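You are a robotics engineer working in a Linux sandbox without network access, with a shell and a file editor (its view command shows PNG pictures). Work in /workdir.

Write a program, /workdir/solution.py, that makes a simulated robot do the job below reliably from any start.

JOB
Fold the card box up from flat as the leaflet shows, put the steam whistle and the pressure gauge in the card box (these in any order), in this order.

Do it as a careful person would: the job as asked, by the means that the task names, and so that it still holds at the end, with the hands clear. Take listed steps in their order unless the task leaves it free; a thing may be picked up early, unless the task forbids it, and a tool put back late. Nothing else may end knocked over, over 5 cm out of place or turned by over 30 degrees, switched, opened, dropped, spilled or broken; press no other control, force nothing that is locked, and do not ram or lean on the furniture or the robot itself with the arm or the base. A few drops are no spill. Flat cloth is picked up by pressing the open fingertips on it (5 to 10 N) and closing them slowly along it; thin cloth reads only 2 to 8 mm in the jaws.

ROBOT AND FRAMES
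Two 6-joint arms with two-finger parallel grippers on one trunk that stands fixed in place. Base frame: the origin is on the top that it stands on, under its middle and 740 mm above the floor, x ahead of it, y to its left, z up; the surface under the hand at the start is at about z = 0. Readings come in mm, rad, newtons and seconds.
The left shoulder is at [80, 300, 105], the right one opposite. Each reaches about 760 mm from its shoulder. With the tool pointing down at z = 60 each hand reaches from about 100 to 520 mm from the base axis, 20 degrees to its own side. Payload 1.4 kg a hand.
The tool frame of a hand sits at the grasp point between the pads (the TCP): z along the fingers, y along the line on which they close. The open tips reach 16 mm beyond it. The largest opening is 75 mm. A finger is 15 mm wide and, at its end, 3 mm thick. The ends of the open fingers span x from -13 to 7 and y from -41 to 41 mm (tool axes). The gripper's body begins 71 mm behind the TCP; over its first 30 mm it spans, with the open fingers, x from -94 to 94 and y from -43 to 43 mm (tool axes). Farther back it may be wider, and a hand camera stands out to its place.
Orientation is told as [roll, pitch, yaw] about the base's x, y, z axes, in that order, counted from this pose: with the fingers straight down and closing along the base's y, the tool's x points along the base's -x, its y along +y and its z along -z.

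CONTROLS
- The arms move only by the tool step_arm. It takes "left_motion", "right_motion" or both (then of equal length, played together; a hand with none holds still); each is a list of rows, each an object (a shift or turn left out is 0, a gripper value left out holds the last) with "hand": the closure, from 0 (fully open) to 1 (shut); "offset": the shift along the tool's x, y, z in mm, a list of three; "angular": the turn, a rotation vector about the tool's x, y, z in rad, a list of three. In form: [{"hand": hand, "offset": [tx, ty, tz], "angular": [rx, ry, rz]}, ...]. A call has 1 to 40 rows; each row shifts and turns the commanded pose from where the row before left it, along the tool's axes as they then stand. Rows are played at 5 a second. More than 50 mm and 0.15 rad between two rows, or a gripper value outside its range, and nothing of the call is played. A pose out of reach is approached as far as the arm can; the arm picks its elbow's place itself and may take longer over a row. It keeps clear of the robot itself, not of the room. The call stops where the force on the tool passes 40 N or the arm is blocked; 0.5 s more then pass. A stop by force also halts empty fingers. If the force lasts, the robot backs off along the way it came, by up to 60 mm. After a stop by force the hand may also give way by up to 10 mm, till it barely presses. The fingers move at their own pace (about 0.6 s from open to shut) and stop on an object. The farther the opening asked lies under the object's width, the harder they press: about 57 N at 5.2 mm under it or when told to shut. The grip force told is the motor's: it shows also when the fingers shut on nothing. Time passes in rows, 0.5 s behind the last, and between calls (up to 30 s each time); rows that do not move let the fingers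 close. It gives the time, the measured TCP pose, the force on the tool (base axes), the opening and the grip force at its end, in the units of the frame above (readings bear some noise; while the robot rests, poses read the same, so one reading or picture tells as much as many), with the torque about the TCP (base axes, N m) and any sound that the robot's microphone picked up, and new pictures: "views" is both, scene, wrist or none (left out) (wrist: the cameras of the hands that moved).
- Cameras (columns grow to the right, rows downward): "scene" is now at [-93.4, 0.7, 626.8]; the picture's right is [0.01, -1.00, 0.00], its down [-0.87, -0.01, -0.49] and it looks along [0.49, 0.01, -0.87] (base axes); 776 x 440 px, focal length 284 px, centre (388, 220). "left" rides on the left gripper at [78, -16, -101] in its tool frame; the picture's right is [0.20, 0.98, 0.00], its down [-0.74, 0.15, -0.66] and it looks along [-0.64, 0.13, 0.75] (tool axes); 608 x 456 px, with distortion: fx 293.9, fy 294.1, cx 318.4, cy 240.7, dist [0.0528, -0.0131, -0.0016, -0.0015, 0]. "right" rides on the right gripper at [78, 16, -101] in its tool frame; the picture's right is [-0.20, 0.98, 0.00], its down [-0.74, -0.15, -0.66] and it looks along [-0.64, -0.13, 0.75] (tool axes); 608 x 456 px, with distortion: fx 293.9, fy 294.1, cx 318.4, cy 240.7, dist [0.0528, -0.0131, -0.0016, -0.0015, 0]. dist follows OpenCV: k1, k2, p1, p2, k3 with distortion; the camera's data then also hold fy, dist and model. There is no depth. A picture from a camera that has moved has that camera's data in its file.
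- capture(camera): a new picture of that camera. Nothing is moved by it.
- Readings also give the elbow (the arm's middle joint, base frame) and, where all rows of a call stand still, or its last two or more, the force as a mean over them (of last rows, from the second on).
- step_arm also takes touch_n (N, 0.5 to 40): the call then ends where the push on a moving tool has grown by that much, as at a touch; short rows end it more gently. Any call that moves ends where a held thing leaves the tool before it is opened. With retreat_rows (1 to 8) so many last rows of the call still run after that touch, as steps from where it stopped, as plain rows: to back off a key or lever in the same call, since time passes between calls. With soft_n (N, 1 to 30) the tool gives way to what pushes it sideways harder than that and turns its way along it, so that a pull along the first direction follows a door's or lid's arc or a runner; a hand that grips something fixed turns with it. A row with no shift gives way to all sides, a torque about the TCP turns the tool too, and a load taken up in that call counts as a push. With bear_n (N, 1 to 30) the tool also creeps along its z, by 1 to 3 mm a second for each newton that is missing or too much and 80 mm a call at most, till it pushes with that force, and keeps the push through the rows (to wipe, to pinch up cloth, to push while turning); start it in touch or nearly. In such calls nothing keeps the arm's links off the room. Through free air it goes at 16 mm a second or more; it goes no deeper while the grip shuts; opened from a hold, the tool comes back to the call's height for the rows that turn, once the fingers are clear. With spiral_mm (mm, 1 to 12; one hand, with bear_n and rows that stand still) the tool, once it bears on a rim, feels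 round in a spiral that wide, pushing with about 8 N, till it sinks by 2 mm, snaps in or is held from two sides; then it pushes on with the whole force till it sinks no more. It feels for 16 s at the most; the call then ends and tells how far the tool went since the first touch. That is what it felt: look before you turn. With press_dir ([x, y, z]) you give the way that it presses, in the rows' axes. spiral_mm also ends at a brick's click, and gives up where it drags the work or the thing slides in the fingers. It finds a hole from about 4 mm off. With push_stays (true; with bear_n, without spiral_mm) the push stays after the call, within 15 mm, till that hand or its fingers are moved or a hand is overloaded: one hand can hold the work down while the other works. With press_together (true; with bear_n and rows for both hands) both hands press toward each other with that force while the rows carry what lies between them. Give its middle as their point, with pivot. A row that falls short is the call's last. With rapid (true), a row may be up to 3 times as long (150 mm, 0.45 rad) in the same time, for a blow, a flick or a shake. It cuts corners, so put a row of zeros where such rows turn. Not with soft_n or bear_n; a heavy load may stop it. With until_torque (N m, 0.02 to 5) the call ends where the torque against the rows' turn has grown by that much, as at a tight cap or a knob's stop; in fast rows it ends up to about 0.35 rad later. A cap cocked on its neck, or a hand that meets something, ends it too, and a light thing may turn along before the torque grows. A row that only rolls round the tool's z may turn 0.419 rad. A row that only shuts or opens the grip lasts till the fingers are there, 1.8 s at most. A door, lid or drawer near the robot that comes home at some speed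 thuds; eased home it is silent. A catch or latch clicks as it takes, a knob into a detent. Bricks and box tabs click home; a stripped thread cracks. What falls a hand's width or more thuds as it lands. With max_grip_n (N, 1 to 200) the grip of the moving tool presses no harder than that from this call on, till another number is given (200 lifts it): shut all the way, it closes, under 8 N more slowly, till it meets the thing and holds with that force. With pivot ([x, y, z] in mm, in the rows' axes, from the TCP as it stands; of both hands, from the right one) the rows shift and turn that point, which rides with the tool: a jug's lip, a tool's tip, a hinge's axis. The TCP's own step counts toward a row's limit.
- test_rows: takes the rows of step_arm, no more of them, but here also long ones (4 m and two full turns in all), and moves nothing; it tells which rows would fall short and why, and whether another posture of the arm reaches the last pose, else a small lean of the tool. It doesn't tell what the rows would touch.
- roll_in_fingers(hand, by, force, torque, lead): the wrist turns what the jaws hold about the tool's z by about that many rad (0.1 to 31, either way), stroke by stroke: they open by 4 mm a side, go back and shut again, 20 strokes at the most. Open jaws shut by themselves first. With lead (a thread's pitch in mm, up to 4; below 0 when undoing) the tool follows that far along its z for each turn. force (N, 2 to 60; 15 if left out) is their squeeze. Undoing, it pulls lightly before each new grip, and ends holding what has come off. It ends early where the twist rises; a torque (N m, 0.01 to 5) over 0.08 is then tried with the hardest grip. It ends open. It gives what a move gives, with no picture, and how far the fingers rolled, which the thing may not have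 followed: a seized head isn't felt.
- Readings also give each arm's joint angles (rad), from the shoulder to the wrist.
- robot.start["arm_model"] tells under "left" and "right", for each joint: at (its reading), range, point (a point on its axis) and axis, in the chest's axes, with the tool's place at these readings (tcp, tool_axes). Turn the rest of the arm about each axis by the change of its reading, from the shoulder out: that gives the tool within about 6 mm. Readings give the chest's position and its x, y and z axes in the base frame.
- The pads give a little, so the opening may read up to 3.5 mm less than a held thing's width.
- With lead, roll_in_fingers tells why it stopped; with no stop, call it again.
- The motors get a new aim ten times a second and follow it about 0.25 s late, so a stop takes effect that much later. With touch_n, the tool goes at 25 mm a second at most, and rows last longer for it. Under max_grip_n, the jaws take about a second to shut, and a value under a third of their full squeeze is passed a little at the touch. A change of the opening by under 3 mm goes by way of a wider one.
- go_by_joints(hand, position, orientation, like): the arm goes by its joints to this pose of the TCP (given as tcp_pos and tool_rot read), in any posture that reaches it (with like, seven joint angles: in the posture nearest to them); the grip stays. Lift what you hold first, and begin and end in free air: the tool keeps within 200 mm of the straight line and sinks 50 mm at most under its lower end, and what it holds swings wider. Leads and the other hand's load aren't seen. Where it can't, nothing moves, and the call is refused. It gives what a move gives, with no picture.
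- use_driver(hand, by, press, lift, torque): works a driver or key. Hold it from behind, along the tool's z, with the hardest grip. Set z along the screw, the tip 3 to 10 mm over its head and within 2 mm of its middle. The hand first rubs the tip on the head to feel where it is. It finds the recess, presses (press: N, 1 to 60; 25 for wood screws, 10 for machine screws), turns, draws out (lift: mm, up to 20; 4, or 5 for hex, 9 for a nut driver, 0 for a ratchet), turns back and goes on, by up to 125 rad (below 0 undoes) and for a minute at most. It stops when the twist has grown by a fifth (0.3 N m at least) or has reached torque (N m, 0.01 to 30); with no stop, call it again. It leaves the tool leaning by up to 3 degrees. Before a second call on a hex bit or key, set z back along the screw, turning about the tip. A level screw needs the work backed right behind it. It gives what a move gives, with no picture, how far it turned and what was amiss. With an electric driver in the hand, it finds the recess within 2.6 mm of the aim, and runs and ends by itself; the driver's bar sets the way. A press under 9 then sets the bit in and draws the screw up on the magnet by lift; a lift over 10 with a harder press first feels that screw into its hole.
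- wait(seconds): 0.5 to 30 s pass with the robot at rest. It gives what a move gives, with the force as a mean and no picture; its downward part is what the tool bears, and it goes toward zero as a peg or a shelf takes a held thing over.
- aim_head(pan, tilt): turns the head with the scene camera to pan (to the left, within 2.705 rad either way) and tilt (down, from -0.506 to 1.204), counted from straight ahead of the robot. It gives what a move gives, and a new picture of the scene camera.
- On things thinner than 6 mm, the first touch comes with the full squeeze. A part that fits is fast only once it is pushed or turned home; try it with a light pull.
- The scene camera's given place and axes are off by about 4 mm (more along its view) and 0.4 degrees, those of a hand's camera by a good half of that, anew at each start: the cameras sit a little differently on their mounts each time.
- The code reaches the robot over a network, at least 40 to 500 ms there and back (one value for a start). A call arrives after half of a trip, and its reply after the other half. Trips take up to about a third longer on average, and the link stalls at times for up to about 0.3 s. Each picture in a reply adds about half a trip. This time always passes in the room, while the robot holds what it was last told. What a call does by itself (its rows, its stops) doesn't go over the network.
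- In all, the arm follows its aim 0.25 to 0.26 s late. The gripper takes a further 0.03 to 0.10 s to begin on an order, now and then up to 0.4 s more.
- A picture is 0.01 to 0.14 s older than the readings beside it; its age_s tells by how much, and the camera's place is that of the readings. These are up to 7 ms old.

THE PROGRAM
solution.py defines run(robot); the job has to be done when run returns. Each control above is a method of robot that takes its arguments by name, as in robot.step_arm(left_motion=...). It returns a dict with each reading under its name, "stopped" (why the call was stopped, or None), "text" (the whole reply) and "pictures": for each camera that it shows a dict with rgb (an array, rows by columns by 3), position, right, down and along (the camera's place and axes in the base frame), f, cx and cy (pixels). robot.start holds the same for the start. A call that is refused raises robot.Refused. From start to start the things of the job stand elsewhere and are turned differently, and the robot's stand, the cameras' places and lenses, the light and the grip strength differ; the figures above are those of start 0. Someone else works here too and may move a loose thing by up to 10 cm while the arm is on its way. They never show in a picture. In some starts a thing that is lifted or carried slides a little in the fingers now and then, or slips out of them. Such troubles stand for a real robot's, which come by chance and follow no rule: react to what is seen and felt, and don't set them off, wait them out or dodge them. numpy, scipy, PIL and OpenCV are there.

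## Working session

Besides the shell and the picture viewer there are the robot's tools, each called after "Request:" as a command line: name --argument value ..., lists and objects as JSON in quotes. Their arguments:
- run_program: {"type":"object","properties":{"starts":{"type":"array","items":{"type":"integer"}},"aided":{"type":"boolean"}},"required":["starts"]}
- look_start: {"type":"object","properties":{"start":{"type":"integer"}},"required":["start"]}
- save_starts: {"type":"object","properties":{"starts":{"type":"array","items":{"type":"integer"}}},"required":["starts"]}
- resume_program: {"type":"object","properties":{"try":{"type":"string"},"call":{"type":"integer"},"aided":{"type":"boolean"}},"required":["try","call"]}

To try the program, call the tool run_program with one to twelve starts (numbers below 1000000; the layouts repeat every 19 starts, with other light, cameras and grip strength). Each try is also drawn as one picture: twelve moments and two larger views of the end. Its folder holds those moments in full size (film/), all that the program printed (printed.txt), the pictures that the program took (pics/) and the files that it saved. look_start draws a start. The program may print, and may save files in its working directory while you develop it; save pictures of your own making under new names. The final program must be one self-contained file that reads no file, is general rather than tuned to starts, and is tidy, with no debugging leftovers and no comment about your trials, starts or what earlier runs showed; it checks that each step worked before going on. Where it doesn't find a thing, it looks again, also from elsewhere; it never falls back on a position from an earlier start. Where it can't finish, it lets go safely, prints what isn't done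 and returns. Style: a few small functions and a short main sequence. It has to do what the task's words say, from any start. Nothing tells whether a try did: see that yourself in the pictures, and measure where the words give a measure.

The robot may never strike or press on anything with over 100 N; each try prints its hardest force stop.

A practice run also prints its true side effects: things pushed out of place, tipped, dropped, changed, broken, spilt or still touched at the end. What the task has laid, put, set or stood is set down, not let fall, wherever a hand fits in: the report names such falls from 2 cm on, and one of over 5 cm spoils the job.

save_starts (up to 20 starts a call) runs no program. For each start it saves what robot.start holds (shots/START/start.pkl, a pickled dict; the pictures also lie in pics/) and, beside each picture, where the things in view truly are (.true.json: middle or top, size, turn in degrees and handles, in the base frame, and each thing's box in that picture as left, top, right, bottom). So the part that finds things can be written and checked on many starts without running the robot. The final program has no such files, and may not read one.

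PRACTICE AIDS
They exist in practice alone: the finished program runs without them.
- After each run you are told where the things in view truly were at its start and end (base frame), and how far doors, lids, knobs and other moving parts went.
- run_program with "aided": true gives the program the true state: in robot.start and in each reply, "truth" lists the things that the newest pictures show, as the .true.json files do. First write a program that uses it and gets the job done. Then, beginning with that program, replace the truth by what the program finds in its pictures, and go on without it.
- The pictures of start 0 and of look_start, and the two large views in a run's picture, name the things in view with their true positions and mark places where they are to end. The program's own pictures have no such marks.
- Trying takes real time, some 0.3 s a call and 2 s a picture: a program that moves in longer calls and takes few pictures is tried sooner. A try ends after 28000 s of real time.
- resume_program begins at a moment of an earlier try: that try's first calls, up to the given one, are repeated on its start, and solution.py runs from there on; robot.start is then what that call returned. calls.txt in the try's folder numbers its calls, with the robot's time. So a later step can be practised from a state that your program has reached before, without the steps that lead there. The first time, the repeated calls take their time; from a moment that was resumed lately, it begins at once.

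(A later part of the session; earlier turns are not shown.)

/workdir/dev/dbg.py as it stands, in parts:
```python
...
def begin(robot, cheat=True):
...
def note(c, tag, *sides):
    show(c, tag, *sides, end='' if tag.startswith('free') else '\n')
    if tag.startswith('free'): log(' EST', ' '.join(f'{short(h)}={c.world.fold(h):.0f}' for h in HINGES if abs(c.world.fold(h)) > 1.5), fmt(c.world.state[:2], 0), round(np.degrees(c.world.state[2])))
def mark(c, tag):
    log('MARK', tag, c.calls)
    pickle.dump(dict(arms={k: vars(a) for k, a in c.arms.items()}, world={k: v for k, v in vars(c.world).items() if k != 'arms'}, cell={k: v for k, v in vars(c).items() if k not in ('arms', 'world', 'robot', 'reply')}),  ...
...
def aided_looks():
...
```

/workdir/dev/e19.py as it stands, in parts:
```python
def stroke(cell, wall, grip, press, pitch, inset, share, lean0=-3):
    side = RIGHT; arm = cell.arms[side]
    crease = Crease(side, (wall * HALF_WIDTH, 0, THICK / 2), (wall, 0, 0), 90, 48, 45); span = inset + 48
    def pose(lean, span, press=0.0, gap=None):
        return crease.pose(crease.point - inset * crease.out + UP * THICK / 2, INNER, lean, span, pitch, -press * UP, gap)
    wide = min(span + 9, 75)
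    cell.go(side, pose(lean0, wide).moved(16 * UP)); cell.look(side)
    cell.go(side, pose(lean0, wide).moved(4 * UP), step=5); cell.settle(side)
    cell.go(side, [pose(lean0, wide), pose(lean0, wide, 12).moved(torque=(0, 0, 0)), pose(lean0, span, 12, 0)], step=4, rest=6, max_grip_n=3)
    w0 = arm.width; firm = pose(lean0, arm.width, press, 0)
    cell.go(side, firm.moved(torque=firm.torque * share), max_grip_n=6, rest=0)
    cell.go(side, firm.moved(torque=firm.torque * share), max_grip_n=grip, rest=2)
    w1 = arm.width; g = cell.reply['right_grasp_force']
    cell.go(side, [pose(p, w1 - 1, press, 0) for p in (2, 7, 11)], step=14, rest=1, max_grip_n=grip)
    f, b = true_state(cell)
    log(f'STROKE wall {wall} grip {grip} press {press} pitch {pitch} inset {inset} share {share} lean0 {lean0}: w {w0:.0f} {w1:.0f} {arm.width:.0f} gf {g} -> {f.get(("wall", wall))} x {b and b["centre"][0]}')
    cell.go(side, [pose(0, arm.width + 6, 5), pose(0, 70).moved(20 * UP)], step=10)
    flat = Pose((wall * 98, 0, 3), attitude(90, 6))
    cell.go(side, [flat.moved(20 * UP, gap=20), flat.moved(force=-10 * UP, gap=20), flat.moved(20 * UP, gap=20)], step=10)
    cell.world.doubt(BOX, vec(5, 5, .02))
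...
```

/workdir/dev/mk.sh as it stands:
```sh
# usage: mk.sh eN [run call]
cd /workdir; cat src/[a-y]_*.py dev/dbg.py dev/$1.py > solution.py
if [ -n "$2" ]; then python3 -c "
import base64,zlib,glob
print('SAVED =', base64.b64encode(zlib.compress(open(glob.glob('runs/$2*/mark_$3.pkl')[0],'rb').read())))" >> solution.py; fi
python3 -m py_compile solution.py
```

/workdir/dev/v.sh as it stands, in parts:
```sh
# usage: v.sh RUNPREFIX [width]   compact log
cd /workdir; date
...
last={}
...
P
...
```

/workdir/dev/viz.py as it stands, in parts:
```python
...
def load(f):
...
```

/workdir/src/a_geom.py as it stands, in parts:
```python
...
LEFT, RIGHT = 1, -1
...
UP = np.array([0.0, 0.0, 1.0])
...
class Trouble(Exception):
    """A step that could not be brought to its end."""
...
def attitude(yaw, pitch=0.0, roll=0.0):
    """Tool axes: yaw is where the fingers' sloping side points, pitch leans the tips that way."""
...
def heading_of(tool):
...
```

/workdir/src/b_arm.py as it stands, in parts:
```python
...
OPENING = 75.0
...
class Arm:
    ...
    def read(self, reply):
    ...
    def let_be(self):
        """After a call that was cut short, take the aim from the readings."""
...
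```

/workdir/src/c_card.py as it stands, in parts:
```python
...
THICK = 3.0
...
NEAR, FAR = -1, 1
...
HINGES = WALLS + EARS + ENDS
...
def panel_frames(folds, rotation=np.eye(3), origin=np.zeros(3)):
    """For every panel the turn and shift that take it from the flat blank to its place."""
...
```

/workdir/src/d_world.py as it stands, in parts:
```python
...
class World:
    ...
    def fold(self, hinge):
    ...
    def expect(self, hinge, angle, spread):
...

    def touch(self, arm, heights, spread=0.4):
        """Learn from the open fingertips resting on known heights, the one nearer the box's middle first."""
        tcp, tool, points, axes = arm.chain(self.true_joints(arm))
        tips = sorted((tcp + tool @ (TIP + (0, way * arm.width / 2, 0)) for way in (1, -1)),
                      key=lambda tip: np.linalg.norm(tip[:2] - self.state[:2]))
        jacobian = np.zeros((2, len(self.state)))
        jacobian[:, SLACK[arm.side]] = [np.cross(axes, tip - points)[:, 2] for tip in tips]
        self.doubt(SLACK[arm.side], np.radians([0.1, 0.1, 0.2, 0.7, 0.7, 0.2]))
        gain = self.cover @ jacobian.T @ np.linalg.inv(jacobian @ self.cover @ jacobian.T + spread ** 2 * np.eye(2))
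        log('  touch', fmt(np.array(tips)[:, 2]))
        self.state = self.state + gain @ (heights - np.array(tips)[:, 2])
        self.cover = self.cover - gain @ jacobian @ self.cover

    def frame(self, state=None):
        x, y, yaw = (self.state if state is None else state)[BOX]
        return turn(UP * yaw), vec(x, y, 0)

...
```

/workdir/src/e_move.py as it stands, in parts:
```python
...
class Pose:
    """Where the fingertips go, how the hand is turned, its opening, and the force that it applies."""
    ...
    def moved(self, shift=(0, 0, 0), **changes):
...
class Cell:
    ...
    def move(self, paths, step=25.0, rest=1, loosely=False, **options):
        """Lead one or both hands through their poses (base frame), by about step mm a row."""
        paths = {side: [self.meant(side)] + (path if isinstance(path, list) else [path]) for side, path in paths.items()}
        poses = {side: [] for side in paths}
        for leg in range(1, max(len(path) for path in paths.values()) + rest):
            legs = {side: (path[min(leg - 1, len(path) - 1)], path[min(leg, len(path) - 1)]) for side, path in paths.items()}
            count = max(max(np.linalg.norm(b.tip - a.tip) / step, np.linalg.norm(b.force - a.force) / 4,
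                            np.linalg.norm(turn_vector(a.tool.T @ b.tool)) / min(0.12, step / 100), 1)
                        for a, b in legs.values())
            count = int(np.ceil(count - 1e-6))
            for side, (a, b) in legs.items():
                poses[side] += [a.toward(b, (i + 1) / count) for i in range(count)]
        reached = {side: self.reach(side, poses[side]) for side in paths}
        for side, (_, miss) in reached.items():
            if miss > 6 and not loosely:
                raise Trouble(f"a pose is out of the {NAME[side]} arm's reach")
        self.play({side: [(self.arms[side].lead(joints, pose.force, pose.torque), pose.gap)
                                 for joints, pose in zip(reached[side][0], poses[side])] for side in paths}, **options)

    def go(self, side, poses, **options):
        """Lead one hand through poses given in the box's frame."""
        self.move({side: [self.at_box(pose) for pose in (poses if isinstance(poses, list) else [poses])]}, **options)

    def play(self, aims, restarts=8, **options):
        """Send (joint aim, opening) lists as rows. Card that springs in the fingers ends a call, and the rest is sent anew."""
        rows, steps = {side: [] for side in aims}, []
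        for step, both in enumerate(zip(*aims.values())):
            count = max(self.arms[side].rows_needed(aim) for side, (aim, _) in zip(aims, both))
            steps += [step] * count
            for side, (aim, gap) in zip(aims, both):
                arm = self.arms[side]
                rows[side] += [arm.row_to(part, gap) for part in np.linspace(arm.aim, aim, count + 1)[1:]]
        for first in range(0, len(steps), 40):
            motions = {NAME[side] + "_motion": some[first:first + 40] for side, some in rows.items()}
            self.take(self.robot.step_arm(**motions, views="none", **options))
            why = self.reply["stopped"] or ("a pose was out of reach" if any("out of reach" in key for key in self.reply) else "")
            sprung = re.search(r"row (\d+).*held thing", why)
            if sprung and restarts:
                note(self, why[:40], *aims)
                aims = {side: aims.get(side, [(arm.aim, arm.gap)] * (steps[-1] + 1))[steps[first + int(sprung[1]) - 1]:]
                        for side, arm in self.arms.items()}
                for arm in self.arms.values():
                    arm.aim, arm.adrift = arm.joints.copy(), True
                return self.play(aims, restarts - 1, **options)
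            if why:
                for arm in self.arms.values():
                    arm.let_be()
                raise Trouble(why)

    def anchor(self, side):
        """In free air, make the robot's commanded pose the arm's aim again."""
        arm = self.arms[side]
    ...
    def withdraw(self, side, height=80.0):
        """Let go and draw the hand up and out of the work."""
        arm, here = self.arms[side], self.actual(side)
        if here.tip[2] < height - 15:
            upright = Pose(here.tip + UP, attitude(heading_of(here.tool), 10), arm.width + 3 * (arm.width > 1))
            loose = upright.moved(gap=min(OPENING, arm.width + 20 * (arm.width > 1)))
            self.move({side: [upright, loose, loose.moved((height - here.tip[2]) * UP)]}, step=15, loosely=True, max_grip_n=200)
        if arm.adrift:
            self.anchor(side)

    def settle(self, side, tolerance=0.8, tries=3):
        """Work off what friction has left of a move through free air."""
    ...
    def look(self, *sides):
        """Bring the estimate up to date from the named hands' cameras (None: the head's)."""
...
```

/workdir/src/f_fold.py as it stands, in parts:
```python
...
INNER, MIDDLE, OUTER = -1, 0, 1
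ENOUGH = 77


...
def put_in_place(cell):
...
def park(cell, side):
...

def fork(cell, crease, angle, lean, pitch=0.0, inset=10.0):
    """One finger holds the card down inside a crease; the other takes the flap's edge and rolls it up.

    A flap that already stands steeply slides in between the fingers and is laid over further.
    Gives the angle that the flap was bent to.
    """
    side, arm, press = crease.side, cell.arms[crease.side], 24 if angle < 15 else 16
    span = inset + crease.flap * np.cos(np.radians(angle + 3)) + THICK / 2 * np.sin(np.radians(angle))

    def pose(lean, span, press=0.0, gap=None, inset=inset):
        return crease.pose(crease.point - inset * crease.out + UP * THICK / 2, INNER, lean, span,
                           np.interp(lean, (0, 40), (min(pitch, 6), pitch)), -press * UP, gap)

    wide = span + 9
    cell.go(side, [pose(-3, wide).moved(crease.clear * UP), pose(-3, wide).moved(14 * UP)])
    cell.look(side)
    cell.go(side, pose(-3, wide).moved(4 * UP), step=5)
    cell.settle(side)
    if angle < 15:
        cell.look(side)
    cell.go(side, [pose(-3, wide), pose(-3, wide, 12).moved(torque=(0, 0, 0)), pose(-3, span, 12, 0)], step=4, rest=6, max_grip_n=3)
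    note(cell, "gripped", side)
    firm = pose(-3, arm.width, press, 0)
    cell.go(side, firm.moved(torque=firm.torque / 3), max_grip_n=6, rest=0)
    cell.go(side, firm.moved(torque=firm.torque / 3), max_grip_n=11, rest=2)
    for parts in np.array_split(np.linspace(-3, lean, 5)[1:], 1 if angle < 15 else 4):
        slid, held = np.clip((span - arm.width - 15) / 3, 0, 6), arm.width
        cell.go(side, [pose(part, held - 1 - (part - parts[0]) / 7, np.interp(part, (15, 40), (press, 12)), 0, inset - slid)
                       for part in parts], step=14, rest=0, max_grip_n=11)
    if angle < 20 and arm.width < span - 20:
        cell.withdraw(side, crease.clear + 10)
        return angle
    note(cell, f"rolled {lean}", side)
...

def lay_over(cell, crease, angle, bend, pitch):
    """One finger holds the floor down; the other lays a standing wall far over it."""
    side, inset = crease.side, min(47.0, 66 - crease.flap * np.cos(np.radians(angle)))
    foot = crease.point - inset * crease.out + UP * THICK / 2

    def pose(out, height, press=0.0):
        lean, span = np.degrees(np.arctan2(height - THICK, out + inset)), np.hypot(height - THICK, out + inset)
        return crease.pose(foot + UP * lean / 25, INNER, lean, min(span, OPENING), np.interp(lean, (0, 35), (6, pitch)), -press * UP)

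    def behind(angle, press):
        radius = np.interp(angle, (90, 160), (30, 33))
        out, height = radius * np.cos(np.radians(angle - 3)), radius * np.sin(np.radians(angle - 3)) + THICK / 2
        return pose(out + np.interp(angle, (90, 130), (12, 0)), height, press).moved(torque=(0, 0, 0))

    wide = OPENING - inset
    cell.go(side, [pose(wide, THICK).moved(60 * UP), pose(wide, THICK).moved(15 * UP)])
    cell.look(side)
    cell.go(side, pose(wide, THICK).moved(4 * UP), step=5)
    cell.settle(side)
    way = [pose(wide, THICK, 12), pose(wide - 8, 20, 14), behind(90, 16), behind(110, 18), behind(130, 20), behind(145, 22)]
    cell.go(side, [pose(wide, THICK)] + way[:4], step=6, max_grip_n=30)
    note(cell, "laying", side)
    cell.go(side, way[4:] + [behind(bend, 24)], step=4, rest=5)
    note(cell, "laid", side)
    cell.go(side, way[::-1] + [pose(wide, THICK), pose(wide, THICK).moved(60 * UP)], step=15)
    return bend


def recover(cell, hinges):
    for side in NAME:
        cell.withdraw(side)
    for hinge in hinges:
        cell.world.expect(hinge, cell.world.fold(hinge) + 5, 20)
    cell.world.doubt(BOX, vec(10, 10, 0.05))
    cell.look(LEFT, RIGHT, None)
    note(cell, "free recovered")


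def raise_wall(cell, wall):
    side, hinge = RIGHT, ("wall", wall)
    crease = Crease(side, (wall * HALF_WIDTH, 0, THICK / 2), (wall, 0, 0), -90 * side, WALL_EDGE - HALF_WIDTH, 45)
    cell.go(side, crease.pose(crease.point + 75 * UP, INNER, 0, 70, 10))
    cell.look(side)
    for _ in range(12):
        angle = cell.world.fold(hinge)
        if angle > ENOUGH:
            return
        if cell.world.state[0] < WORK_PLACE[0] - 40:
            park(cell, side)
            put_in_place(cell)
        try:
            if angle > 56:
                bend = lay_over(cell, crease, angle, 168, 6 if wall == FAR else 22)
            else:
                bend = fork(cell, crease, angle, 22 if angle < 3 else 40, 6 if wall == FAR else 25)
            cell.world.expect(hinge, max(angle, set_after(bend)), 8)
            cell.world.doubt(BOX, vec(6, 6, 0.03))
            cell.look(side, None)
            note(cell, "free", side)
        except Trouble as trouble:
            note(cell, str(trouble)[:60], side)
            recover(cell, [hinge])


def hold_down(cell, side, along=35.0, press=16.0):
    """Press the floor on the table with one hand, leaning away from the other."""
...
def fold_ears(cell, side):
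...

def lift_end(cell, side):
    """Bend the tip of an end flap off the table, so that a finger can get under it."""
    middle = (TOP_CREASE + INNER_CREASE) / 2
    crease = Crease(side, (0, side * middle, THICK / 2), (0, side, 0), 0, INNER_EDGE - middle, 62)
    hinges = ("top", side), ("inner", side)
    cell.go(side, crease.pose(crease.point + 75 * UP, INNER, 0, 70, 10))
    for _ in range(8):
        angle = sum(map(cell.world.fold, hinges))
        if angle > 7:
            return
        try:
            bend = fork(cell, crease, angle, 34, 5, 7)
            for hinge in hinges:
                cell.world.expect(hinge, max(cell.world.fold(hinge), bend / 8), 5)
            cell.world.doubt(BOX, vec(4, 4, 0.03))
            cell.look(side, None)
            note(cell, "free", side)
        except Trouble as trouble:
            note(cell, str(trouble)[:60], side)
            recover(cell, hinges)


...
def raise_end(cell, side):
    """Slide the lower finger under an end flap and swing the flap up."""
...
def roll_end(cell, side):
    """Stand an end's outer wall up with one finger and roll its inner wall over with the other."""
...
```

```bash
cd /workdir; sh dev/v.sh 034 | grep -v -e '^.rolled' -e '^.ear' -e '^.up' -e '^.pinch'
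```

```text
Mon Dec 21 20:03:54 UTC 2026
runs/034_start0
[free slid] 15s |  box=260,-1,2,-86,0
[free] 37s | F=5 box=268,0,2,-86,0
[free] 56s | F=20 box=262,1,2,-86,0
[free] 76s | F=29 box=257,2,2,-86,0
[stopped in row 1 (right hand): the force on the tool passed ] 87s | r (79,1,3) e(0,0,0) F(1,-0,-0) w=41 | F=31
[free recovered] 91s | F=30 box=256,2,2,-86,0
[free] 113s | F=70 box=262,3,2,-85,0
[free] 132s | N=8 box=261,2,2,-85,0
[free] 149s | N=23 box=263,3,2,-85,0
[free] 172s | N=68 box=263,2,2,-84,0
MARK walls 138
[free ear] 200s | enr=82
[free ear] 217s | F=63 efr=81
[free ear] 247s | enl=81
[free ear] 264s | efl=82
MARK ears 179
[free] 291s | F=70 efl=81 efr=81 ir=8 box=272,12,2,-87,0
[free] 311s | efr=81 or=35 tr=2 ir=10
[V1] 319s | r (-7,-72,51) e(1,8,26) F(-1,-3,17) w=30 | N=66 F=64 enr=128 efr=130 or=104 tr=21 ir=57
[shut] 321s | r (-6,-74,52) e(2,15,26) F(1,-1,15) w=25 | enr=129 or=103 tr=24 ir=54
[stopped in row 7 (right hand): the force on the tool passed ] 323s | r (-9,-74,52) e(0,0,0) F(0,0,5) w=26 | N=65 enr=130 tr=26 ir=52 box=271,12,2,-88,0
EXC Trouble('a pose was out of reach') [('run', 1045), ('main', 1144), ('end', 1134), ('recover', 829), ('withdraw', 638), ('move', 590), ('play', 621)] end(c, RIGHT, (1,
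runs/034_start10
[free slid] 19s |  box=262,-14,2,83,0
STROKE wall 1 grip 11 press 24 pitch 6 inset 10 share 0.33 lean0 -3: w 53 53 38 gf 9.7 -> 0.1 x 264.0
STROKE wall 1 grip 11 press 24 pitch 0 inset 10 share 0.33 lean0 -3: w 58 57 42 gf 7.7 -> 0.1 x 264.0
STROKE wall 1 grip 17 press 30 pitch 0 inset 14 share 0.33 lean0 -3: w 58 57 57 gf 14.6 -> 16.2 x 263.0
STROKE wall 1 grip 17 press 30 pitch 6 inset 14 share 0.33 lean0 -3: w 58 57 57 gf 14.2 -> 17.3 x 264.0
STROKE wall 1 grip 24 press 31 pitch 0 inset 16 share 0.33 lean0 -3: w 54 54 44 gf 25.6 -> 16.7 x 261.0
STROKE wall 1 grip 17 press 30 pitch 0 inset 14 share 1 lean0 -3: w 60 60 59 gf 14.7 -> 19.1 x 258.0
STROKE wall 1 grip 7 press 20 pitch 0 inset 10 share 0.33 lean0 -3: w 51 51 35 gf 4.7 -> 3.5 x 259.0
STROKE wall 1 grip 17 press 30 pitch 0 inset 14 share 0.33 lean0 -6: w 53 46 45 gf 15.2 -> 19.8 x 257.0
STROKE wall 1 grip 11 press 24 pitch -4 inset 10 share 0.33 lean0 -3: w 53 49 48 gf 10.2 -> 19.4 x 254.0
STROKE wall 1 grip 11 press 24 pitch 0 inset 10 share 0.33 lean0 -6: w 55 48 47 gf 9.2 -> 21.7 x 255.0
STROKE wall 1 grip 14 press 30 pitch 2 inset 14 share 0 lean0 -3: w 58 58 57 gf 14.6 -> 22.6 x 254.0
[free slid] 240s | F=6 box=257,-8,2,85,0
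STROKE wall -1 grip 11 press 24 pitch 6 inset 10 share 0.33 lean0 -3: w 55 52 51 gf 9.9 -> 15.4 x 255.0
STROKE wall -1 grip 11 press 24 pitch 0 inset 10 share 0.33 lean0 -3: w 54 53 52 gf 10.1 -> 15.9 x 255.0
STROKE wall -1 grip 17 press 30 pitch 0 inset 14 share 0.33 lean0 -3: w 60 60 58 gf 15.1 -> 17.8 x 254.0
STROKE wall -1 grip 17 press 30 pitch 6 inset 14 share 0.33 lean0 -3: w 60 60 59 gf 14.9 -> 20.1 x 250.0
STROKE wall -1 grip 24 press 31 pitch 0 inset 16 share 0.33 lean0 -3: w 64 63 49 gf 19.9 -> 19.7 x 249.0
STROKE wall -1 grip 17 press 30 pitch 0 inset 14 share 1 lean0 -3: w 62 62 61 gf 14.2 -> 21.7 x 250.0
STROKE wall -1 grip 7 press 20 pitch 0 inset 10 share 0.33 lean0 -3: w 55 55 45 gf 6.7 -> 6.2 x 245.0
STROKE wall -1 grip 17 press 30 pitch 0 inset 14 share 0.33 lean0 -6: w 55 50 49 gf 14.9 -> 21.9 x 244.0
STROKE wall -1 grip 11 press 24 pitch -4 inset 10 share 0.33 lean0 -3: w 55 53 52 gf 10.1 -> 20.5 x 243.0
STROKE wall -1 grip 11 press 24 pitch 0 inset 10 share 0.33 lean0 -6: w 51 46 45 gf 9.8 -> 19.3 x 240.0
STROKE wall -1 grip 14 press 30 pitch 2 inset 14 share 0 lean0 -3: w 62 63 61 gf 14.9 -> 23.3 x 240.0
runs/034_start15
[free slid] 21s |  box=259,-6,2,93,0
[stopped in row 4 (right hand): the held ] 41s | r (82,0,7) e(11,0,-3) F(-2,-2,2) w=34 |  box=259,-7,2,93,0
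[free] 47s |  box=260,-7,2,93,0
[free] 64s | F=9 box=263,-7,2,93,0
[free] 83s | F=24 box=257,-8,2,92,0
[free] 104s | F=33 box=252,-8,2,92,0
[free] 126s | F=42 box=246,-8,2,92,0
[free] 151s | F=73 box=245,-9,2,92,0
[laid] 167s | r (30,-0,8) e(8,-0,0) F(-0,1,20) w=18 | F=143 efl=-14 efr=-14 box=244,-9,2,92,0
[free] 172s | F=81
[free] 194s | N=9
[free] 213s | N=24 box=244,-10,2,93,0
[free] 239s | N=72
[laid] 253s | r (-40,-6,6) e(-18,-6,-1) F(1,2,21) w=17 | N=139 enl=-10 enr=-10
[free] 258s | N=80 box=243,-13,2,92,0
[free slid] 280s | box=261,2,2,90,0
MARK walls 200
[free ear] 310s | enr=77
[free ear] 328s | efr=80
[free ear] 358s | enl=87
[free ear] 376s | F=70 efl=83
MARK ears 241
[free] 405s | F=76 efr=80 box=263,8,2,90,0
  look failed (-1,) 98 229
  look failed (-1, None) 203 429
[free] 426s | enr=77 efr=80 or=32 ir=11
[V1] 434s | r (-8,-76,47) e(-0,4,21) F(-1,-4,14) w=30 | N=69 enr=94 efr=96 or=92 tr=12 ir=88
[shut] 437s | r (-7,-79,47) e(1,11,21) F(0,0,8) w=30 | N=70 enr=92 efr=92 or=91 tr=13 ir=90
[down] 439s | r (-9,-82,36) e(-1,8,21) F(-1,-1,35) w=29 | N=71 efr=94 ir=97
[stopped in row 4 (right hand): the force on the tool passed ] 440s | r (-12,-80,43) e(0,0,0) F(1,-0,4) w=35 | N=72 enr=89 efr=89 or=88 tr=20 ir=91 box=261,6,2,89,0
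EXC Trouble('a pose was out of reach') [('run', 1045), ('main', 1144), ('end', 1134), ('recover', 829), ('withdraw', 638), ('move', 590), ('play', 621)] end(c, RIGHT, (1,
runs/034_start9
[free slid] 15s |  box=259,-1,2,-89,0
STROKE wall 1 grip 11 press 24 pitch 6 inset 10 share 0.33 lean0 -3: w 55 48 48 gf 10.9 -> 16.0 x 259.0
STROKE wall 1 grip 11 press 24 pitch 0 inset 10 share 0.33 lean0 -3: w 55 54 53 gf 11.0 -> 16.1 x 259.0
STROKE wall 1 grip 17 press 30 pitch 0 inset 14 share 0.33 lean0 -3: w 59 56 56 gf 17.0 -> 18.2 x 259.0
STROKE wall 1 grip 17 press 30 pitch 6 inset 14 share 0.33 lean0 -3: w 60 59 58 gf 16.9 -> 19.5 x 261.0
STROKE wall 1 grip 24 press 31 pitch 0 inset 16 share 0.33 lean0 -3: w 62 62 47 gf 22.0 -> 16.1 x 259.0
STROKE wall 1 grip 17 press 30 pitch 0 inset 14 share 1 lean0 -3: w 59 59 58 gf 15.5 -> 20.8 x 256.0
STROKE wall 1 grip 7 press 20 pitch 0 inset 10 share 0.33 lean0 -3: w 56 52 32 gf 4.0 -> 5.4 x 257.0
STROKE wall 1 grip 17 press 30 pitch 0 inset 14 share 0.33 lean0 -6: w 50 46 45 gf 16.4 -> 22.7 x 261.0
STROKE wall 1 grip 11 press 24 pitch -4 inset 10 share 0.33 lean0 -3: w 56 47 46 gf 15.8 -> 21.6 x 258.0
STROKE wall 1 grip 11 press 24 pitch 0 inset 10 share 0.33 lean0 -6: w 49 46 45 gf 7.4 -> 22.5 x 259.0
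STROKE wall 1 grip 14 press 30 pitch 2 inset 14 share 0 lean0 -3: w 56 49 48 gf 10.8 -> 24.4 x 257.0
STROKE wall -1 grip 11 press 24 pitch 6 inset 10 share 0.33 lean0 -3: w 53 51 51 gf 12.0 -> 15.7 x 251.0
STROKE (11, 24, 0, 10, 0.33) stopped in row 3 (right hand): the force on the tool passed its limit
[free recovered] 264s | F=7 box=253,-2,2,-89,0
STROKE wall -1 grip 17 press 30 pitch 0 inset 14 share 0.33 lean0 -3: w 57 57 56 gf 17.1 -> 17.8 x 251.0
STROKE wall -1 grip 17 press 30 pitch 6 inset 14 share 0.33 lean0 -3: w 56 56 55 gf 16.5 -> 18.6 x 248.0
STROKE wall -1 grip 24 press 31 pitch 0 inset 16 share 0.33 lean0 -3: w 61 56 45 gf 23.0 -> 19.6 x 246.0
STROKE wall -1 grip 17 press 30 pitch 0 inset 14 share 1 lean0 -3: w 57 57 56 gf 17.4 -> 20.2 x 246.0
STROKE wall -1 grip 7 press 20 pitch 0 inset 10 share 0.33 lean0 -3: w 52 52 42 gf 7.1 -> 5.2 x 243.0
STROKE wall -1 grip 17 press 30 pitch 0 inset 14 share 0.33 lean0 -6: w 56 48 47 gf 16.7 -> 21.6 x 239.0
STROKE wall -1 grip 11 press 24 pitch -4 inset 10 share 0.33 lean0 -3: w 53 50 46 gf 7.1 -> 19.9 x 236.0
STROKE wall -1 grip 11 press 24 pitch 0 inset 10 share 0.33 lean0 -6: w 39 39 23 gf 8.6 -> 4.2 x 233.0
STROKE wall -1 grip 14 press 30 pitch 2 inset 14 share 0 lean0 -3: w 57 54 53 gf 17.2 -> 22.1 x 259.0
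```

```bash
cd /workdir; python3 - <<'E'
import pickle
for r in ('034_start0','034_start15','033_start10'):
    R=pickle.load(open(f'runs/{r}/rec.pkl','rb'))
    for x in R[-2:]:
        print(r,x['n'],[(k,v) for k,v in x['r'].items() if k!='text' and isinstance(v,str)], x['r']['right_joint angles'], x['arms'][-1]['aim'].round(2))
print(R[-1]['arms'][-1]['range'].T)
E
```

```text
034_start0 210 [('stopped', 'stopped in row 7 (right hand): the force on the tool passed its limit at 43 N (the readings are from after the stop); the commanded pose is now the measured one'), ('stops so far', '2, the hardest at 43 N'), ('stopped in row 7 (right hand)', 'the force on the tool passed its limit at 43 N (the readings are from after the stop); the commanded pose is now the measured one')] [0.709, 0.281, 0.0, 1.738, 1.115, 1.482, 0.672] [0.71 0.44 1.85 0.94 1.63 0.66]
034_start0 211 [('left hand out of reach, approached as far as the arm can', 'row 7 (row 7: the arm would meet the other arm; short by 8.0 mm and 0.0 rad)'), ('the left forearm leant on something, up to 9 N', ''), ('stops so far', '2, the hardest at 43 N')] [0.705, 0.278, 0.0, 1.737, 1.114, 1.478, 0.672] [0.71 0.28 1.74 1.12 1.48 0.67]
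034_start15 273 [('stopped', 'stopped in row 4 (right hand): the force on the tool passed its limit at 41 N (the readings are from after the stop); the commanded pose is now the measured one'), ('stops so far', '1, the hardest at 41 N'), ('stopped in row 4 (right hand)', 'the force on the tool passed its limit at 41 N (the readings are from after the stop); the commanded pose is now the measured one')] [0.721, 0.183, 0.0, 1.887, 1.012, 1.452, 0.771] [0.73 0.35 2.02 0.85 1.62 0.76]
034_start15 274 [('left hand out of reach, approached as far as the arm can', 'row 7 (row 7: the arm would meet the other arm; short by 10.0 mm and 0.0 rad)'), ('stops so far', '1, the hardest at 41 N')] [0.723, 0.185, 0.0, 1.887, 1.011, 1.457, 0.771] [0.72 0.18 1.89 1.01 1.45 0.77]Traceback (most recent call last):
  File "<stdin>", line 5, in <module>
KeyError: 'right_joint angles'
```

```bash
cd /workdir; python3 - <<'E'
s=open('src/d_world.py').read()
a=s.index('    def touch(self'); b=s.index('    def frame(self'); s=s[:a]+s[b:]
open('src/d_world.py','w').write(s)

s=open('src/e_move.py').read()
s=s.replace('''for side in paths}, **options)

    def go(''','''for side in paths},
                  loosely, **options)

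    def go(''')
s=s.replace('def play(self, aims, restarts=8, **options):','def play(self, aims, loosely, restarts=8, **options):').replace('return self.play(aims, restarts - 1, **options)','return self.play(aims, loosely, restarts - 1, **options)')
s=s.replace('''                    arm.let_be()
                raise Trouble(why)
''','''                    arm.let_be()
                if loosely:
                    return
                raise Trouble(why)
''')
s=s.replace('''            upright = Pose(here.tip + UP, attitude(heading_of(here.tool), 10), arm.width + 3 * (arm.width > 1))
            loose = upright.moved(gap=min(OPENING, arm.width + 20 * (arm.width > 1)))
''','''            opened = arm.width > 1
            upright = Pose(here.tip + UP, attitude(heading_of(here.tool), 10) if opened else here.tool, arm.width + 3 * opened)
            loose = upright.moved(gap=min(OPENING, arm.width + 20 * opened))
''')
open('src/e_move.py','w').write(s)

s=open('src/f_fold.py').read()
a=s.index('def lay_over('); b=s.index('def recover('); s=s[:a]+s[b:]
s=s.replace('''def fork(cell, crease, angle, lean, pitch=0.0, inset=10.0):''','''def fork(cell, crease, angle, lean, pitch, inset):''')
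s=s.replace('''    side, arm, press = crease.side, cell.arms[crease.side], 24 if angle < 15 else 16
''','''    side, arm = crease.side, cell.arms[crease.side]
    press, grip = (28, 16) if angle < 15 else (18, 12)
''').replace('max_grip_n=11','max_grip_n=grip')
s=s.replace('''            if angle > 56:
                bend = lay_over(cell, crease, angle, 168, 6 if wall == FAR else 22)
            else:
                bend = fork(cell, crease, angle, 22 if angle < 3 else 40, 6 if wall == FAR else 25)
''','''            bend = fork(cell, crease, angle, 30 if angle < 3 else 40, 6 if wall == FAR else 25, 13 if angle < 15 else 10)
''').replace('ENOUGH = 77\n','').replace('angle > ENOUGH','angle > 58')
s=s.replace('fork(cell, crease, angle, 34, 5, 7)','fork(cell, crease, angle, 34, 5, 9)')
s=s.replace('''def lift_end(cell, side):''','''def press_ears(cell, side, press=24.0):
    """Press both ears of one end down on the floor: that stands the long walls upright and holds the box."""
    def on_ears(share, along):
        tops = []
        for wall in (NEAR, FAR):
            folds = {hinge: cell.world.fold(hinge) for hinge in HINGES}
            folds["wall", wall] += share * (93 - folds["wall", wall])
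            rotation, origin = panel_frames(folds)["ear", wall, side]
            tops.append(origin + rotation @ (wall * np.interp(along, (122.4, 147.5), (105.4, 91.6)), side * along, THICK / 2))
        across = tops[1] - tops[0]
        heading = np.degrees(np.arctan2(across[1], across[0])) - 90 * side
        return Pose(np.mean(tops, 0) + (0, -1.5 * side, 0), attitude(heading), np.linalg.norm(across) - THICK)

    along = next((y for y in np.arange(124, 140) if on_ears(0, y).gap < OPENING - 2), 140)
    cell.go(side, on_ears(0, along).moved(40 * UP), max_grip_n=200)
    cell.look(side)
    cell.go(side, on_ears(0, along).moved(8 * UP), step=10)
    cell.settle(side)
    cell.look(side)
    cell.go(side, on_ears(0, along).moved(4 * UP), step=10)
    cell.settle(side)
    cell.go(side, [on_ears(share, along).moved(force=-np.interp(share, (0, 1), (6, press)) * UP) for share in np.linspace(0, 1, 6)],
            step=4, rest=2)
    note(cell, "pressed", side)
    for wall in (NEAR, FAR):
        cell.world.expect(("wall", wall), 90, 8)


def lift_end(cell, side):''')
open('src/f_fold.py','w').write(s)
E
cat > dev/e20.py <<'E'
def main(robot):
    c = begin(robot); aided_looks()
    put_in_place(c)
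    raise_wall(c, FAR); raise_wall(c, NEAR); park(c, RIGHT); put_in_place(c); park(c, RIGHT); mark(c, 'walls')
    fold_ears(c, RIGHT); fold_ears(c, LEFT); c.look(None); mark(c, 'ears')
    for side in (RIGHT, LEFT):
        lift_end(c, side)
        c.go(side, Pose((0, 200 * side, 70), attitude(0, 10), 36))
        if side == RIGHT: press_ears(c, -side)
        else: hold_down(c, -side)
        raise_end(c, side); roll_end(c, side); park(c, side); park(c, -side); c.look(None); note(c, 'free done')
E
sh dev/mk.sh e20; for s in 0 9; do python3 dev/dry.py $s; done; sed -n '/^def fork/,/^def recover/p' src/f_fold.py
```

```text
120 lines; 339 calls

[free done] 339s #339 |  EST N=90 F=90 enl=86 efl=86 enr=86 efr=86 ol=35 tl=4 il=10 or=35 tr=4 ir=10 (257,0) 0
120 lines; 339 calls

[free done] 339s #339 |  EST N=90 F=90 enl=86 efl=86 enr=86 efr=86 ol=35 tl=4 il=10 or=35 tr=4 ir=10 (257,0) 0
def fork(cell, crease, angle, lean, pitch, inset):
    """One finger holds the card down inside a crease; the other takes the flap's edge and rolls it up.

    A flap that already stands steeply slides in between the fingers and is laid over further.
    Gives the angle that the flap was bent to.
    """
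    side, arm = crease.side, cell.arms[crease.side]
    press, grip = (28, 16) if angle < 15 else (18, 12)
    span = inset + crease.flap * np.cos(np.radians(angle + 3)) + THICK / 2 * np.sin(np.radians(angle))

    def pose(lean, span, press=0.0, gap=None, inset=inset):
        return crease.pose(crease.point - inset * crease.out + UP * THICK / 2, INNER, lean, span,
                           np.interp(lean, (0, 40), (min(pitch, 6), pitch)), -press * UP, gap)

    wide = span + 9
    cell.go(side, [pose(-3, wide).moved(crease.clear * UP), pose(-3, wide).moved(14 * UP)])
    cell.look(side)
    cell.go(side, pose(-3, wide).moved(4 * UP), step=5)
    cell.settle(side)
    if angle < 15:
        cell.look(side)
    cell.go(side, [pose(-3, wide), pose(-3, wide, 12).moved(torque=(0, 0, 0)), pose(-3, span, 12, 0)], step=4, rest=6, max_grip_n=3)
    note(cell, "gripped", side)
    firm = pose(-3, arm.width, press, 0)
    cell.go(side, firm.moved(torque=firm.torque / 3), max_grip_n=6, rest=0)
    cell.go(side, firm.moved(torque=firm.torque / 3), max_grip_n=grip, rest=2)
    for parts in np.array_split(np.linspace(-3, lean, 5)[1:], 1 if angle < 15 else 4):
        slid, held = np.clip((span - arm.width - 15) / 3, 0, 6), arm.width
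        cell.go(side, [pose(part, held - 1 - (part - parts[0]) / 7, np.interp(part, (15, 40), (press, 12)), 0, inset - slid)
                       for part in parts], step=14, rest=0, max_grip_n=grip)
    if angle < 20 and arm.width < span - 20:
        cell.withdraw(side, crease.clear + 10)
        return angle
    note(cell, f"rolled {lean}", side)
    for part in (lean, lean + 6):
        pinched = pose(part, max(arm.width - 4, 3), 10, 0, 4 if arm.width < 25 else inset)
        if angle < 20 or arm.width > (38 if part == lean else 25) or cell.reach(side, [cell.at_box(pinched)])[1] > 2:
            break
        cell.go(side, pinched, step=6, rest=1, max_grip_n=22)
        lean = part
        note(cell, f"pinch {part}", side)
    held = arm.width
    if held < 25:
        cell.go(side, [pose(part, held, 8, 0, 4) for part in (lean - 15, lean - 30, 0)]
                + [pose(0, 30, 0, None, 8), pose(0, 40, 0, None, 12).moved(65 * UP)], step=15, max_grip_n=10)
        return 90 + lean - 1.2 * held
    cell.go(side, [pose(lean, span, 10) for span in np.arange(held + 4, held + 18, 4)]
            + [pose(lean, held + 16), pose(lean / 2, 70).moved(20 * UP), pose(0, 70).moved(crease.clear * UP)], step=15)
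    return angle + 1.2 * (lean + 3)


def recover(cell, hinges):
```

Request:
run_program --starts '[0,9,10]' --aided true

```text
start 0: the program ran to its end; ended at 406 s after 267 calls; force stops 0; side effects: kit box is still touched; picture: runs/035_start0/film.png
truly, at the start (base frame, mm): card box middle [286.0, -50.0, 2.0], turned -73.0 degrees; steam whistle middle [429.0, 269.0, 14.0], turned 179.0 degrees; card box inside top [290.0, -49.0, 3.0], turned -73.0 degrees; pressure gauge middle [302.0, -314.0, 12.0], turned -52.0 degrees; card box right inner wall middle [335.0, -214.0, 2.0], turned to 0.0 degrees (shut 90.0, open 0.0); card box right wall top middle [327.0, -189.0, 2.0], turned to 0.0 degrees (shut 90.0, open 0.0); card box right outer wall middle [319.0, -162.0, 2.0], turned to 0.0 degrees (shut 90.0, open 0.0); card box right back ear middle [400.0, -138.0, 2.0], turned to 0.0 degrees (shut 90.0, open 0.0); card box right front ear middle [238.0, -186.0, 2.0], turned to 0.0 degrees (shut 90.0, open 0.0); card box left back ear middle [333.0, 86.0, 2.0], turned to 0.0 degrees (shut 90.0, open 0.0); card box left inner wall middle [237.0, 115.0, 2.0], turned to 0.0 degrees (shut 90.0, open 0.0); card box left wall top middle [244.0, 89.0, 2.0], turned to 0.0 degrees (shut 90.0, open 0.0); card box back wall middle [368.0, -25.0, 2.0], turned to 0.0 degrees (shut 90.0, open 0.0); card box left outer wall middle [252.0, 63.0, 2.0], turned to 0.0 degrees (shut 90.0, open 0.0); card box front wall middle [204.0, -74.0, 2.0], turned to 0.0 degrees (shut 90.0, open 0.0); box leaflet middle [605.0, 37.0, 133.0], turned -88.0 degrees
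truly, at the end (base frame, mm): card box middle [250.0, 4.0, 2.0], turned -87.0 degrees; steam whistle middle [429.0, 269.0, 14.0], turned 179.0 degrees; card box inside top [254.0, 4.0, 3.0], turned -87.0 degrees; pressure gauge middle [302.0, -314.0, 12.0], turned -52.0 degrees; card box right front ear middle [209.0, -91.0, 33.0], turned to 83.9 degrees (shut 90.0, open 0.0); card box left inner wall middle [241.0, 160.0, 47.0], turned to 12.9 degrees (shut 90.0, open 0.0); card box front wall middle [179.0, 0.0, 24.0], turned to 67.1 degrees (shut 90.0, open 0.0); card box right outer wall middle [256.0, -112.0, 10.0], turned to 19.8 degrees (shut 90.0, open 0.0); card box right back ear middle [299.0, -92.0, 31.0], turned to 73.2 degrees (shut 90.0, open 0.0); card box left wall top middle [242.0, 141.0, 28.0], turned to 1.4 degrees (shut 90.0, open 0.0); card box back wall middle [318.0, 7.0, 25.0], turned to 72.4 degrees (shut 90.0, open 0.0); card box right wall top middle [257.0, -138.0, 19.0], turned to 0.8 degrees (shut 90.0, open 0.0); card box left outer wall middle [244.0, 118.0, 14.0], turned to 31.2 degrees (shut 90.0, open 0.0); card box right inner wall middle [258.0, -161.0, 33.0], turned to 11.4 degrees (shut 90.0, open 0.0); card box left front ear middle [199.0, 96.0, 33.0], turned to 79.1 degrees (shut 90.0, open 0.0); card box left back ear middle [288.0, 100.0, 31.0], turned to 80.8 degrees (shut 90.0, open 0.0)
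truly, parts that move: card box right inner wall turns from 90 (shut) to 0 (open) degrees: 0 at the start, -0.1 to 30.2 on the way, 11.4 at the end; card box right wall top turns from 90 (shut) to 0 (open) degrees: 0 at the start, -3.2 to 11.3 on the way, 0.8 at the end; card box right outer wall turns from 90 (shut) to 0 (open) degrees: 0 at the start, -7.1 to 47 on the way, 19.8 at the end; card box right back ear turns from 90 (shut) to 0 (open) degrees: 0 at the start, -1.2 to 152.5 on the way, 73.2 at the end; card box right front ear turns from 90 (shut) to 0 (open) degrees: 0 at the start, 0 to 159 on the way, 83.9 at the end; card box left back ear turns from 90 (shut) to 0 (open) degrees: 0 at the start, -1.2 to 153.1 on the way, 80.8 at the end; card box left inner wall turns from 90 (shut) to 0 (open) degrees: 0 at the start, 0 to 29.1 on the way, 12.9 at the end; card box left wall top turns from 90 (shut) to 0 (open) degrees: 0 at the start, -0.6 to 11.5 on the way, 1.4 at the end

start 9: the program ran to its end; ended at 343 s after 219 calls; force stops 0; side effects: kit box is still touched; kit box right side is still touched; kit box right back ear is still touched; kit box right inner is still touched; picture: runs/035_start9/film.png
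truly, at the start (base frame, mm): card box middle [280.0, -25.0, 2.0], turned -89.0 degrees; steam whistle middle [399.0, 304.0, 14.0], turned 128.0 degrees; card box inside top [284.0, -25.0, 3.0], turned -89.0 degrees; pressure gauge middle [306.0, -299.0, 12.0], turned 131.0 degrees; card box right inner wall middle [284.0, -196.0, 2.0], turned to 0.0 degrees (shut 90.0, open 0.0); card box right back ear middle [367.0, -140.0, 2.0], turned to 0.0 degrees (shut 90.0, open 0.0); card box right wall top middle [283.0, -170.0, 2.0], turned to 0.0 degrees (shut 90.0, open 0.0); card box right outer wall middle [283.0, -142.0, 2.0], turned to 0.0 degrees (shut 90.0, open 0.0); card box left inner wall middle [276.0, 147.0, 2.0], turned to 0.0 degrees (shut 90.0, open 0.0); card box left back ear middle [362.0, 94.0, 2.0], turned to 0.0 degrees (shut 90.0, open 0.0); card box left wall top middle [277.0, 120.0, 2.0], turned to 0.0 degrees (shut 90.0, open 0.0); box leaflet middle [498.0, -62.0, 133.0], turned -90.0 degrees; card box left outer wall middle [277.0, 93.0, 2.0], turned to 0.0 degrees (shut 90.0, open 0.0); card box right front ear middle [198.0, -143.0, 2.0], turned to 0.0 degrees (shut 90.0, open 0.0); card box back wall middle [366.0, -23.0, 2.0], turned to -0.0 degrees (shut 90.0, open 0.0); card box left front ear middle [193.0, 90.0, 2.0], turned to 0.0 degrees (shut 90.0, open 0.0)
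truly, at the end (base frame, mm): card box middle [253.0, 17.0, 2.0], turned -92.0 degrees; steam whistle middle [399.0, 304.0, 14.0], turned 128.0 degrees; card box inside top [257.0, 17.0, 3.0], turned -92.0 degrees; pressure gauge middle [306.0, -299.0, 12.0], turned 131.0 degrees; card box right wall top middle [248.0, -104.0, 45.0], turned to 6.5 degrees (shut 90.0, open 0.0); card box right outer wall middle [249.0, -89.0, 22.0], turned to 57.4 degrees (shut 90.0, open 0.0); card box left outer wall middle [257.0, 134.0, 4.0], turned to 6.0 degrees (shut 90.0, open 0.0); card box right inner wall middle [248.0, -107.0, 72.0], turned to 20.8 degrees (shut 90.0, open 0.0); card box right front ear middle [200.0, -79.0, 34.0], turned to 73.5 degrees (shut 90.0, open 0.0); card box left front ear middle [206.0, 121.0, 33.0], turned to 62.4 degrees (shut 90.0, open 0.0); card box left wall top middle [258.0, 161.0, 7.0], turned to 1.1 degrees (shut 90.0, open 0.0); card box right back ear middle [294.0, -76.0, 33.0], turned to 87.4 degrees (shut 90.0, open 0.0); card box left back ear middle [304.0, 117.0, 31.0], turned to 63.1 degrees (shut 90.0, open 0.0); card box left inner wall middle [259.0, 188.0, 10.0], turned to 0.6 degrees (shut 90.0, open 0.0); card box front wall middle [180.0, 20.0, 23.0], turned to 62.2 degrees (shut 90.0, open 0.0); card box back wall middle [323.0, 14.0, 24.0], turned to 68.6 degrees (shut 90.0, open 0.0)
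truly, parts that move: card box right inner wall turns from 90 (shut) to 0 (open) degrees: 0 at the start, 0 to 34.7 on the way, 20.8 at the end; card box right back ear turns from 90 (shut) to 0 (open) degrees: 0 at the start, 0 to 154.2 on the way, 87.4 at the end; card box right wall top turns from 90 (shut) to 0 (open) degrees: 0 at the start, -0.1 to 9.4 on the way, 6.5 at the end; card box right outer wall turns from 90 (shut) to 0 (open) degrees: 0 at the start, -0.8 to 57.4 on the way, 57.4 at the end; card box left inner wall turns from 90 (shut) to 0 (open) degrees: 0 at the start, 0 to 0.6 on the way, 0.6 at the end; card box left back ear turns from 90 (shut) to 0 (open) degrees: 0 at the start, 0 to 151 on the way, 63.1 at the end; card box left wall top turns from 90 (shut) to 0 (open) degrees: 0 at the start, 0 to 1.4 on the way, 1.1 at the end; card box left outer wall turns from 90 (shut) to 0 (open) degrees: 0 at the start, 0 to 25.2 on the way, 6 at the end

start 10: the program ran to its end; ended at 351 s after 236 calls; force stops 0; side effects: kit box right back ear is still touched; kit box left roll is still touched; kit box left front ear is still touched; kit box left back ear is still touched; kit box left inner is still touched; picture: runs/035_start10/film.png
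truly, at the start (base frame, mm): card box middle [266.0, -48.0, 2.0], turned 77.0 degrees; steam whistle middle [401.0, 269.0, 14.0], turned 136.0 degrees; card box inside top [262.0, -47.0, 3.0], turned 77.0 degrees; pressure gauge middle [406.0, -393.0, 12.0], turned 114.0 degrees; card box left front ear middle [322.0, -181.0, 2.0], turned to 0.0 degrees (shut 90.0, open 0.0); card box left inner wall middle [227.0, -216.0, 2.0], turned to 0.0 degrees (shut 90.0, open 0.0); card box right inner wall middle [305.0, 119.0, 2.0], turned to 0.0 degrees (shut 90.0, open 0.0); card box left wall top middle [234.0, -189.0, 2.0], turned to 0.0 degrees (shut 90.0, open 0.0); card box left outer wall middle [240.0, -163.0, 2.0], turned to 0.0 degrees (shut 90.0, open 0.0); card box right wall top middle [299.0, 93.0, 2.0], turned to 0.0 degrees (shut 90.0, open 0.0); card box front wall middle [350.0, -68.0, 2.0], turned to 0.0 degrees (shut 90.0, open 0.0); card box right front ear middle [375.0, 47.0, 2.0], turned to 0.0 degrees (shut 90.0, open 0.0); card box right outer wall middle [293.0, 66.0, 2.0], turned to 0.0 degrees (shut 90.0, open 0.0); card box right back ear middle [210.0, 84.0, 2.0], turned to 0.0 degrees (shut 90.0, open 0.0); card box left back ear middle [158.0, -143.0, 2.0], turned to 0.0 degrees (shut 90.0, open 0.0); box leaflet middle [588.0, 1.0, 133.0], turned -91.0 degrees
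truly, at the end (base frame, mm): card box middle [267.0, 3.0, 6.0], turned 85.0 degrees; steam whistle middle [401.0, 269.0, 14.0], turned 136.0 degrees; card box inside top [263.0, 3.0, 7.0], turned 85.0 degrees; pressure gauge middle [406.0, -393.0, 12.0], turned 114.0 degrees; card box left outer wall middle [258.0, -101.0, 31.0], turned to 60.5 degrees (shut 90.0, open 0.0); card box left wall top middle [257.0, -113.0, 56.0], turned to 4.8 degrees (shut 90.0, open 0.0); card box left back ear middle [225.0, -77.0, 32.0], turned to 101.3 degrees (shut 90.0, open 0.0); card box left inner wall middle [258.0, -101.0, 78.0], turned to 57.4 degrees (shut 90.0, open 0.0); card box right back ear middle [237.0, 112.0, 23.0], turned to 55.6 degrees (shut 90.0, open 0.0); card box right outer wall middle [276.0, 120.0, 1.0], turned to 2.6 degrees (shut 90.0, open 0.0); card box right front ear middle [322.0, 102.0, 31.0], turned to 64.1 degrees (shut 90.0, open 0.0); card box right wall top middle [278.0, 147.0, 1.0], turned to 0.7 degrees (shut 90.0, open 0.0); card box left front ear middle [305.0, -82.0, 40.0], turned to 104.3 degrees (shut 90.0, open 0.0); card box right inner wall middle [281.0, 174.0, 2.0], turned to 0.0 degrees (shut 90.0, open 0.0); card box back wall middle [206.0, 9.0, 30.0], turned to 91.1 degrees (shut 90.0, open 0.0); card box front wall middle [337.0, -2.0, 28.0], turned to 69.0 degrees (shut 90.0, open 0.0)
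truly, parts that move: card box left front ear turns from 90 (shut) to 0 (open) degrees: 0 at the start, 0 to 151.3 on the way, 104.3 at the end; card box left inner wall turns from 90 (shut) to 0 (open) degrees: 0 at the start, -0.1 to 83.9 on the way, 57.4 at the end; card box right inner wall turns from 90 (shut) to 0 (open) degrees: 0 at the start, 0 to 0.1 on the way, 0 at the end; card box left wall top turns from 90 (shut) to 0 (open) degrees: 0 at the start, -3 to 13.5 on the way, 4.8 at the end; card box left outer wall turns from 90 (shut) to 0 (open) degrees: 0 at the start, -6.8 to 60.5 on the way, 60.5 at the end; card box right wall top turns from 90 (shut) to 0 (open) degrees: 0 at the start, 0 to 0.7 on the way, 0.7 at the end; card box front wall turns from 90 (shut) to 0 (open) degrees: 0 at the start, 0 to 130.5 on the way, 69 at the end; card box right front ear turns from 90 (shut) to 0 (open) degrees: 0 at the start, 0 to 155.7 on the way, 64.1 at the end
```

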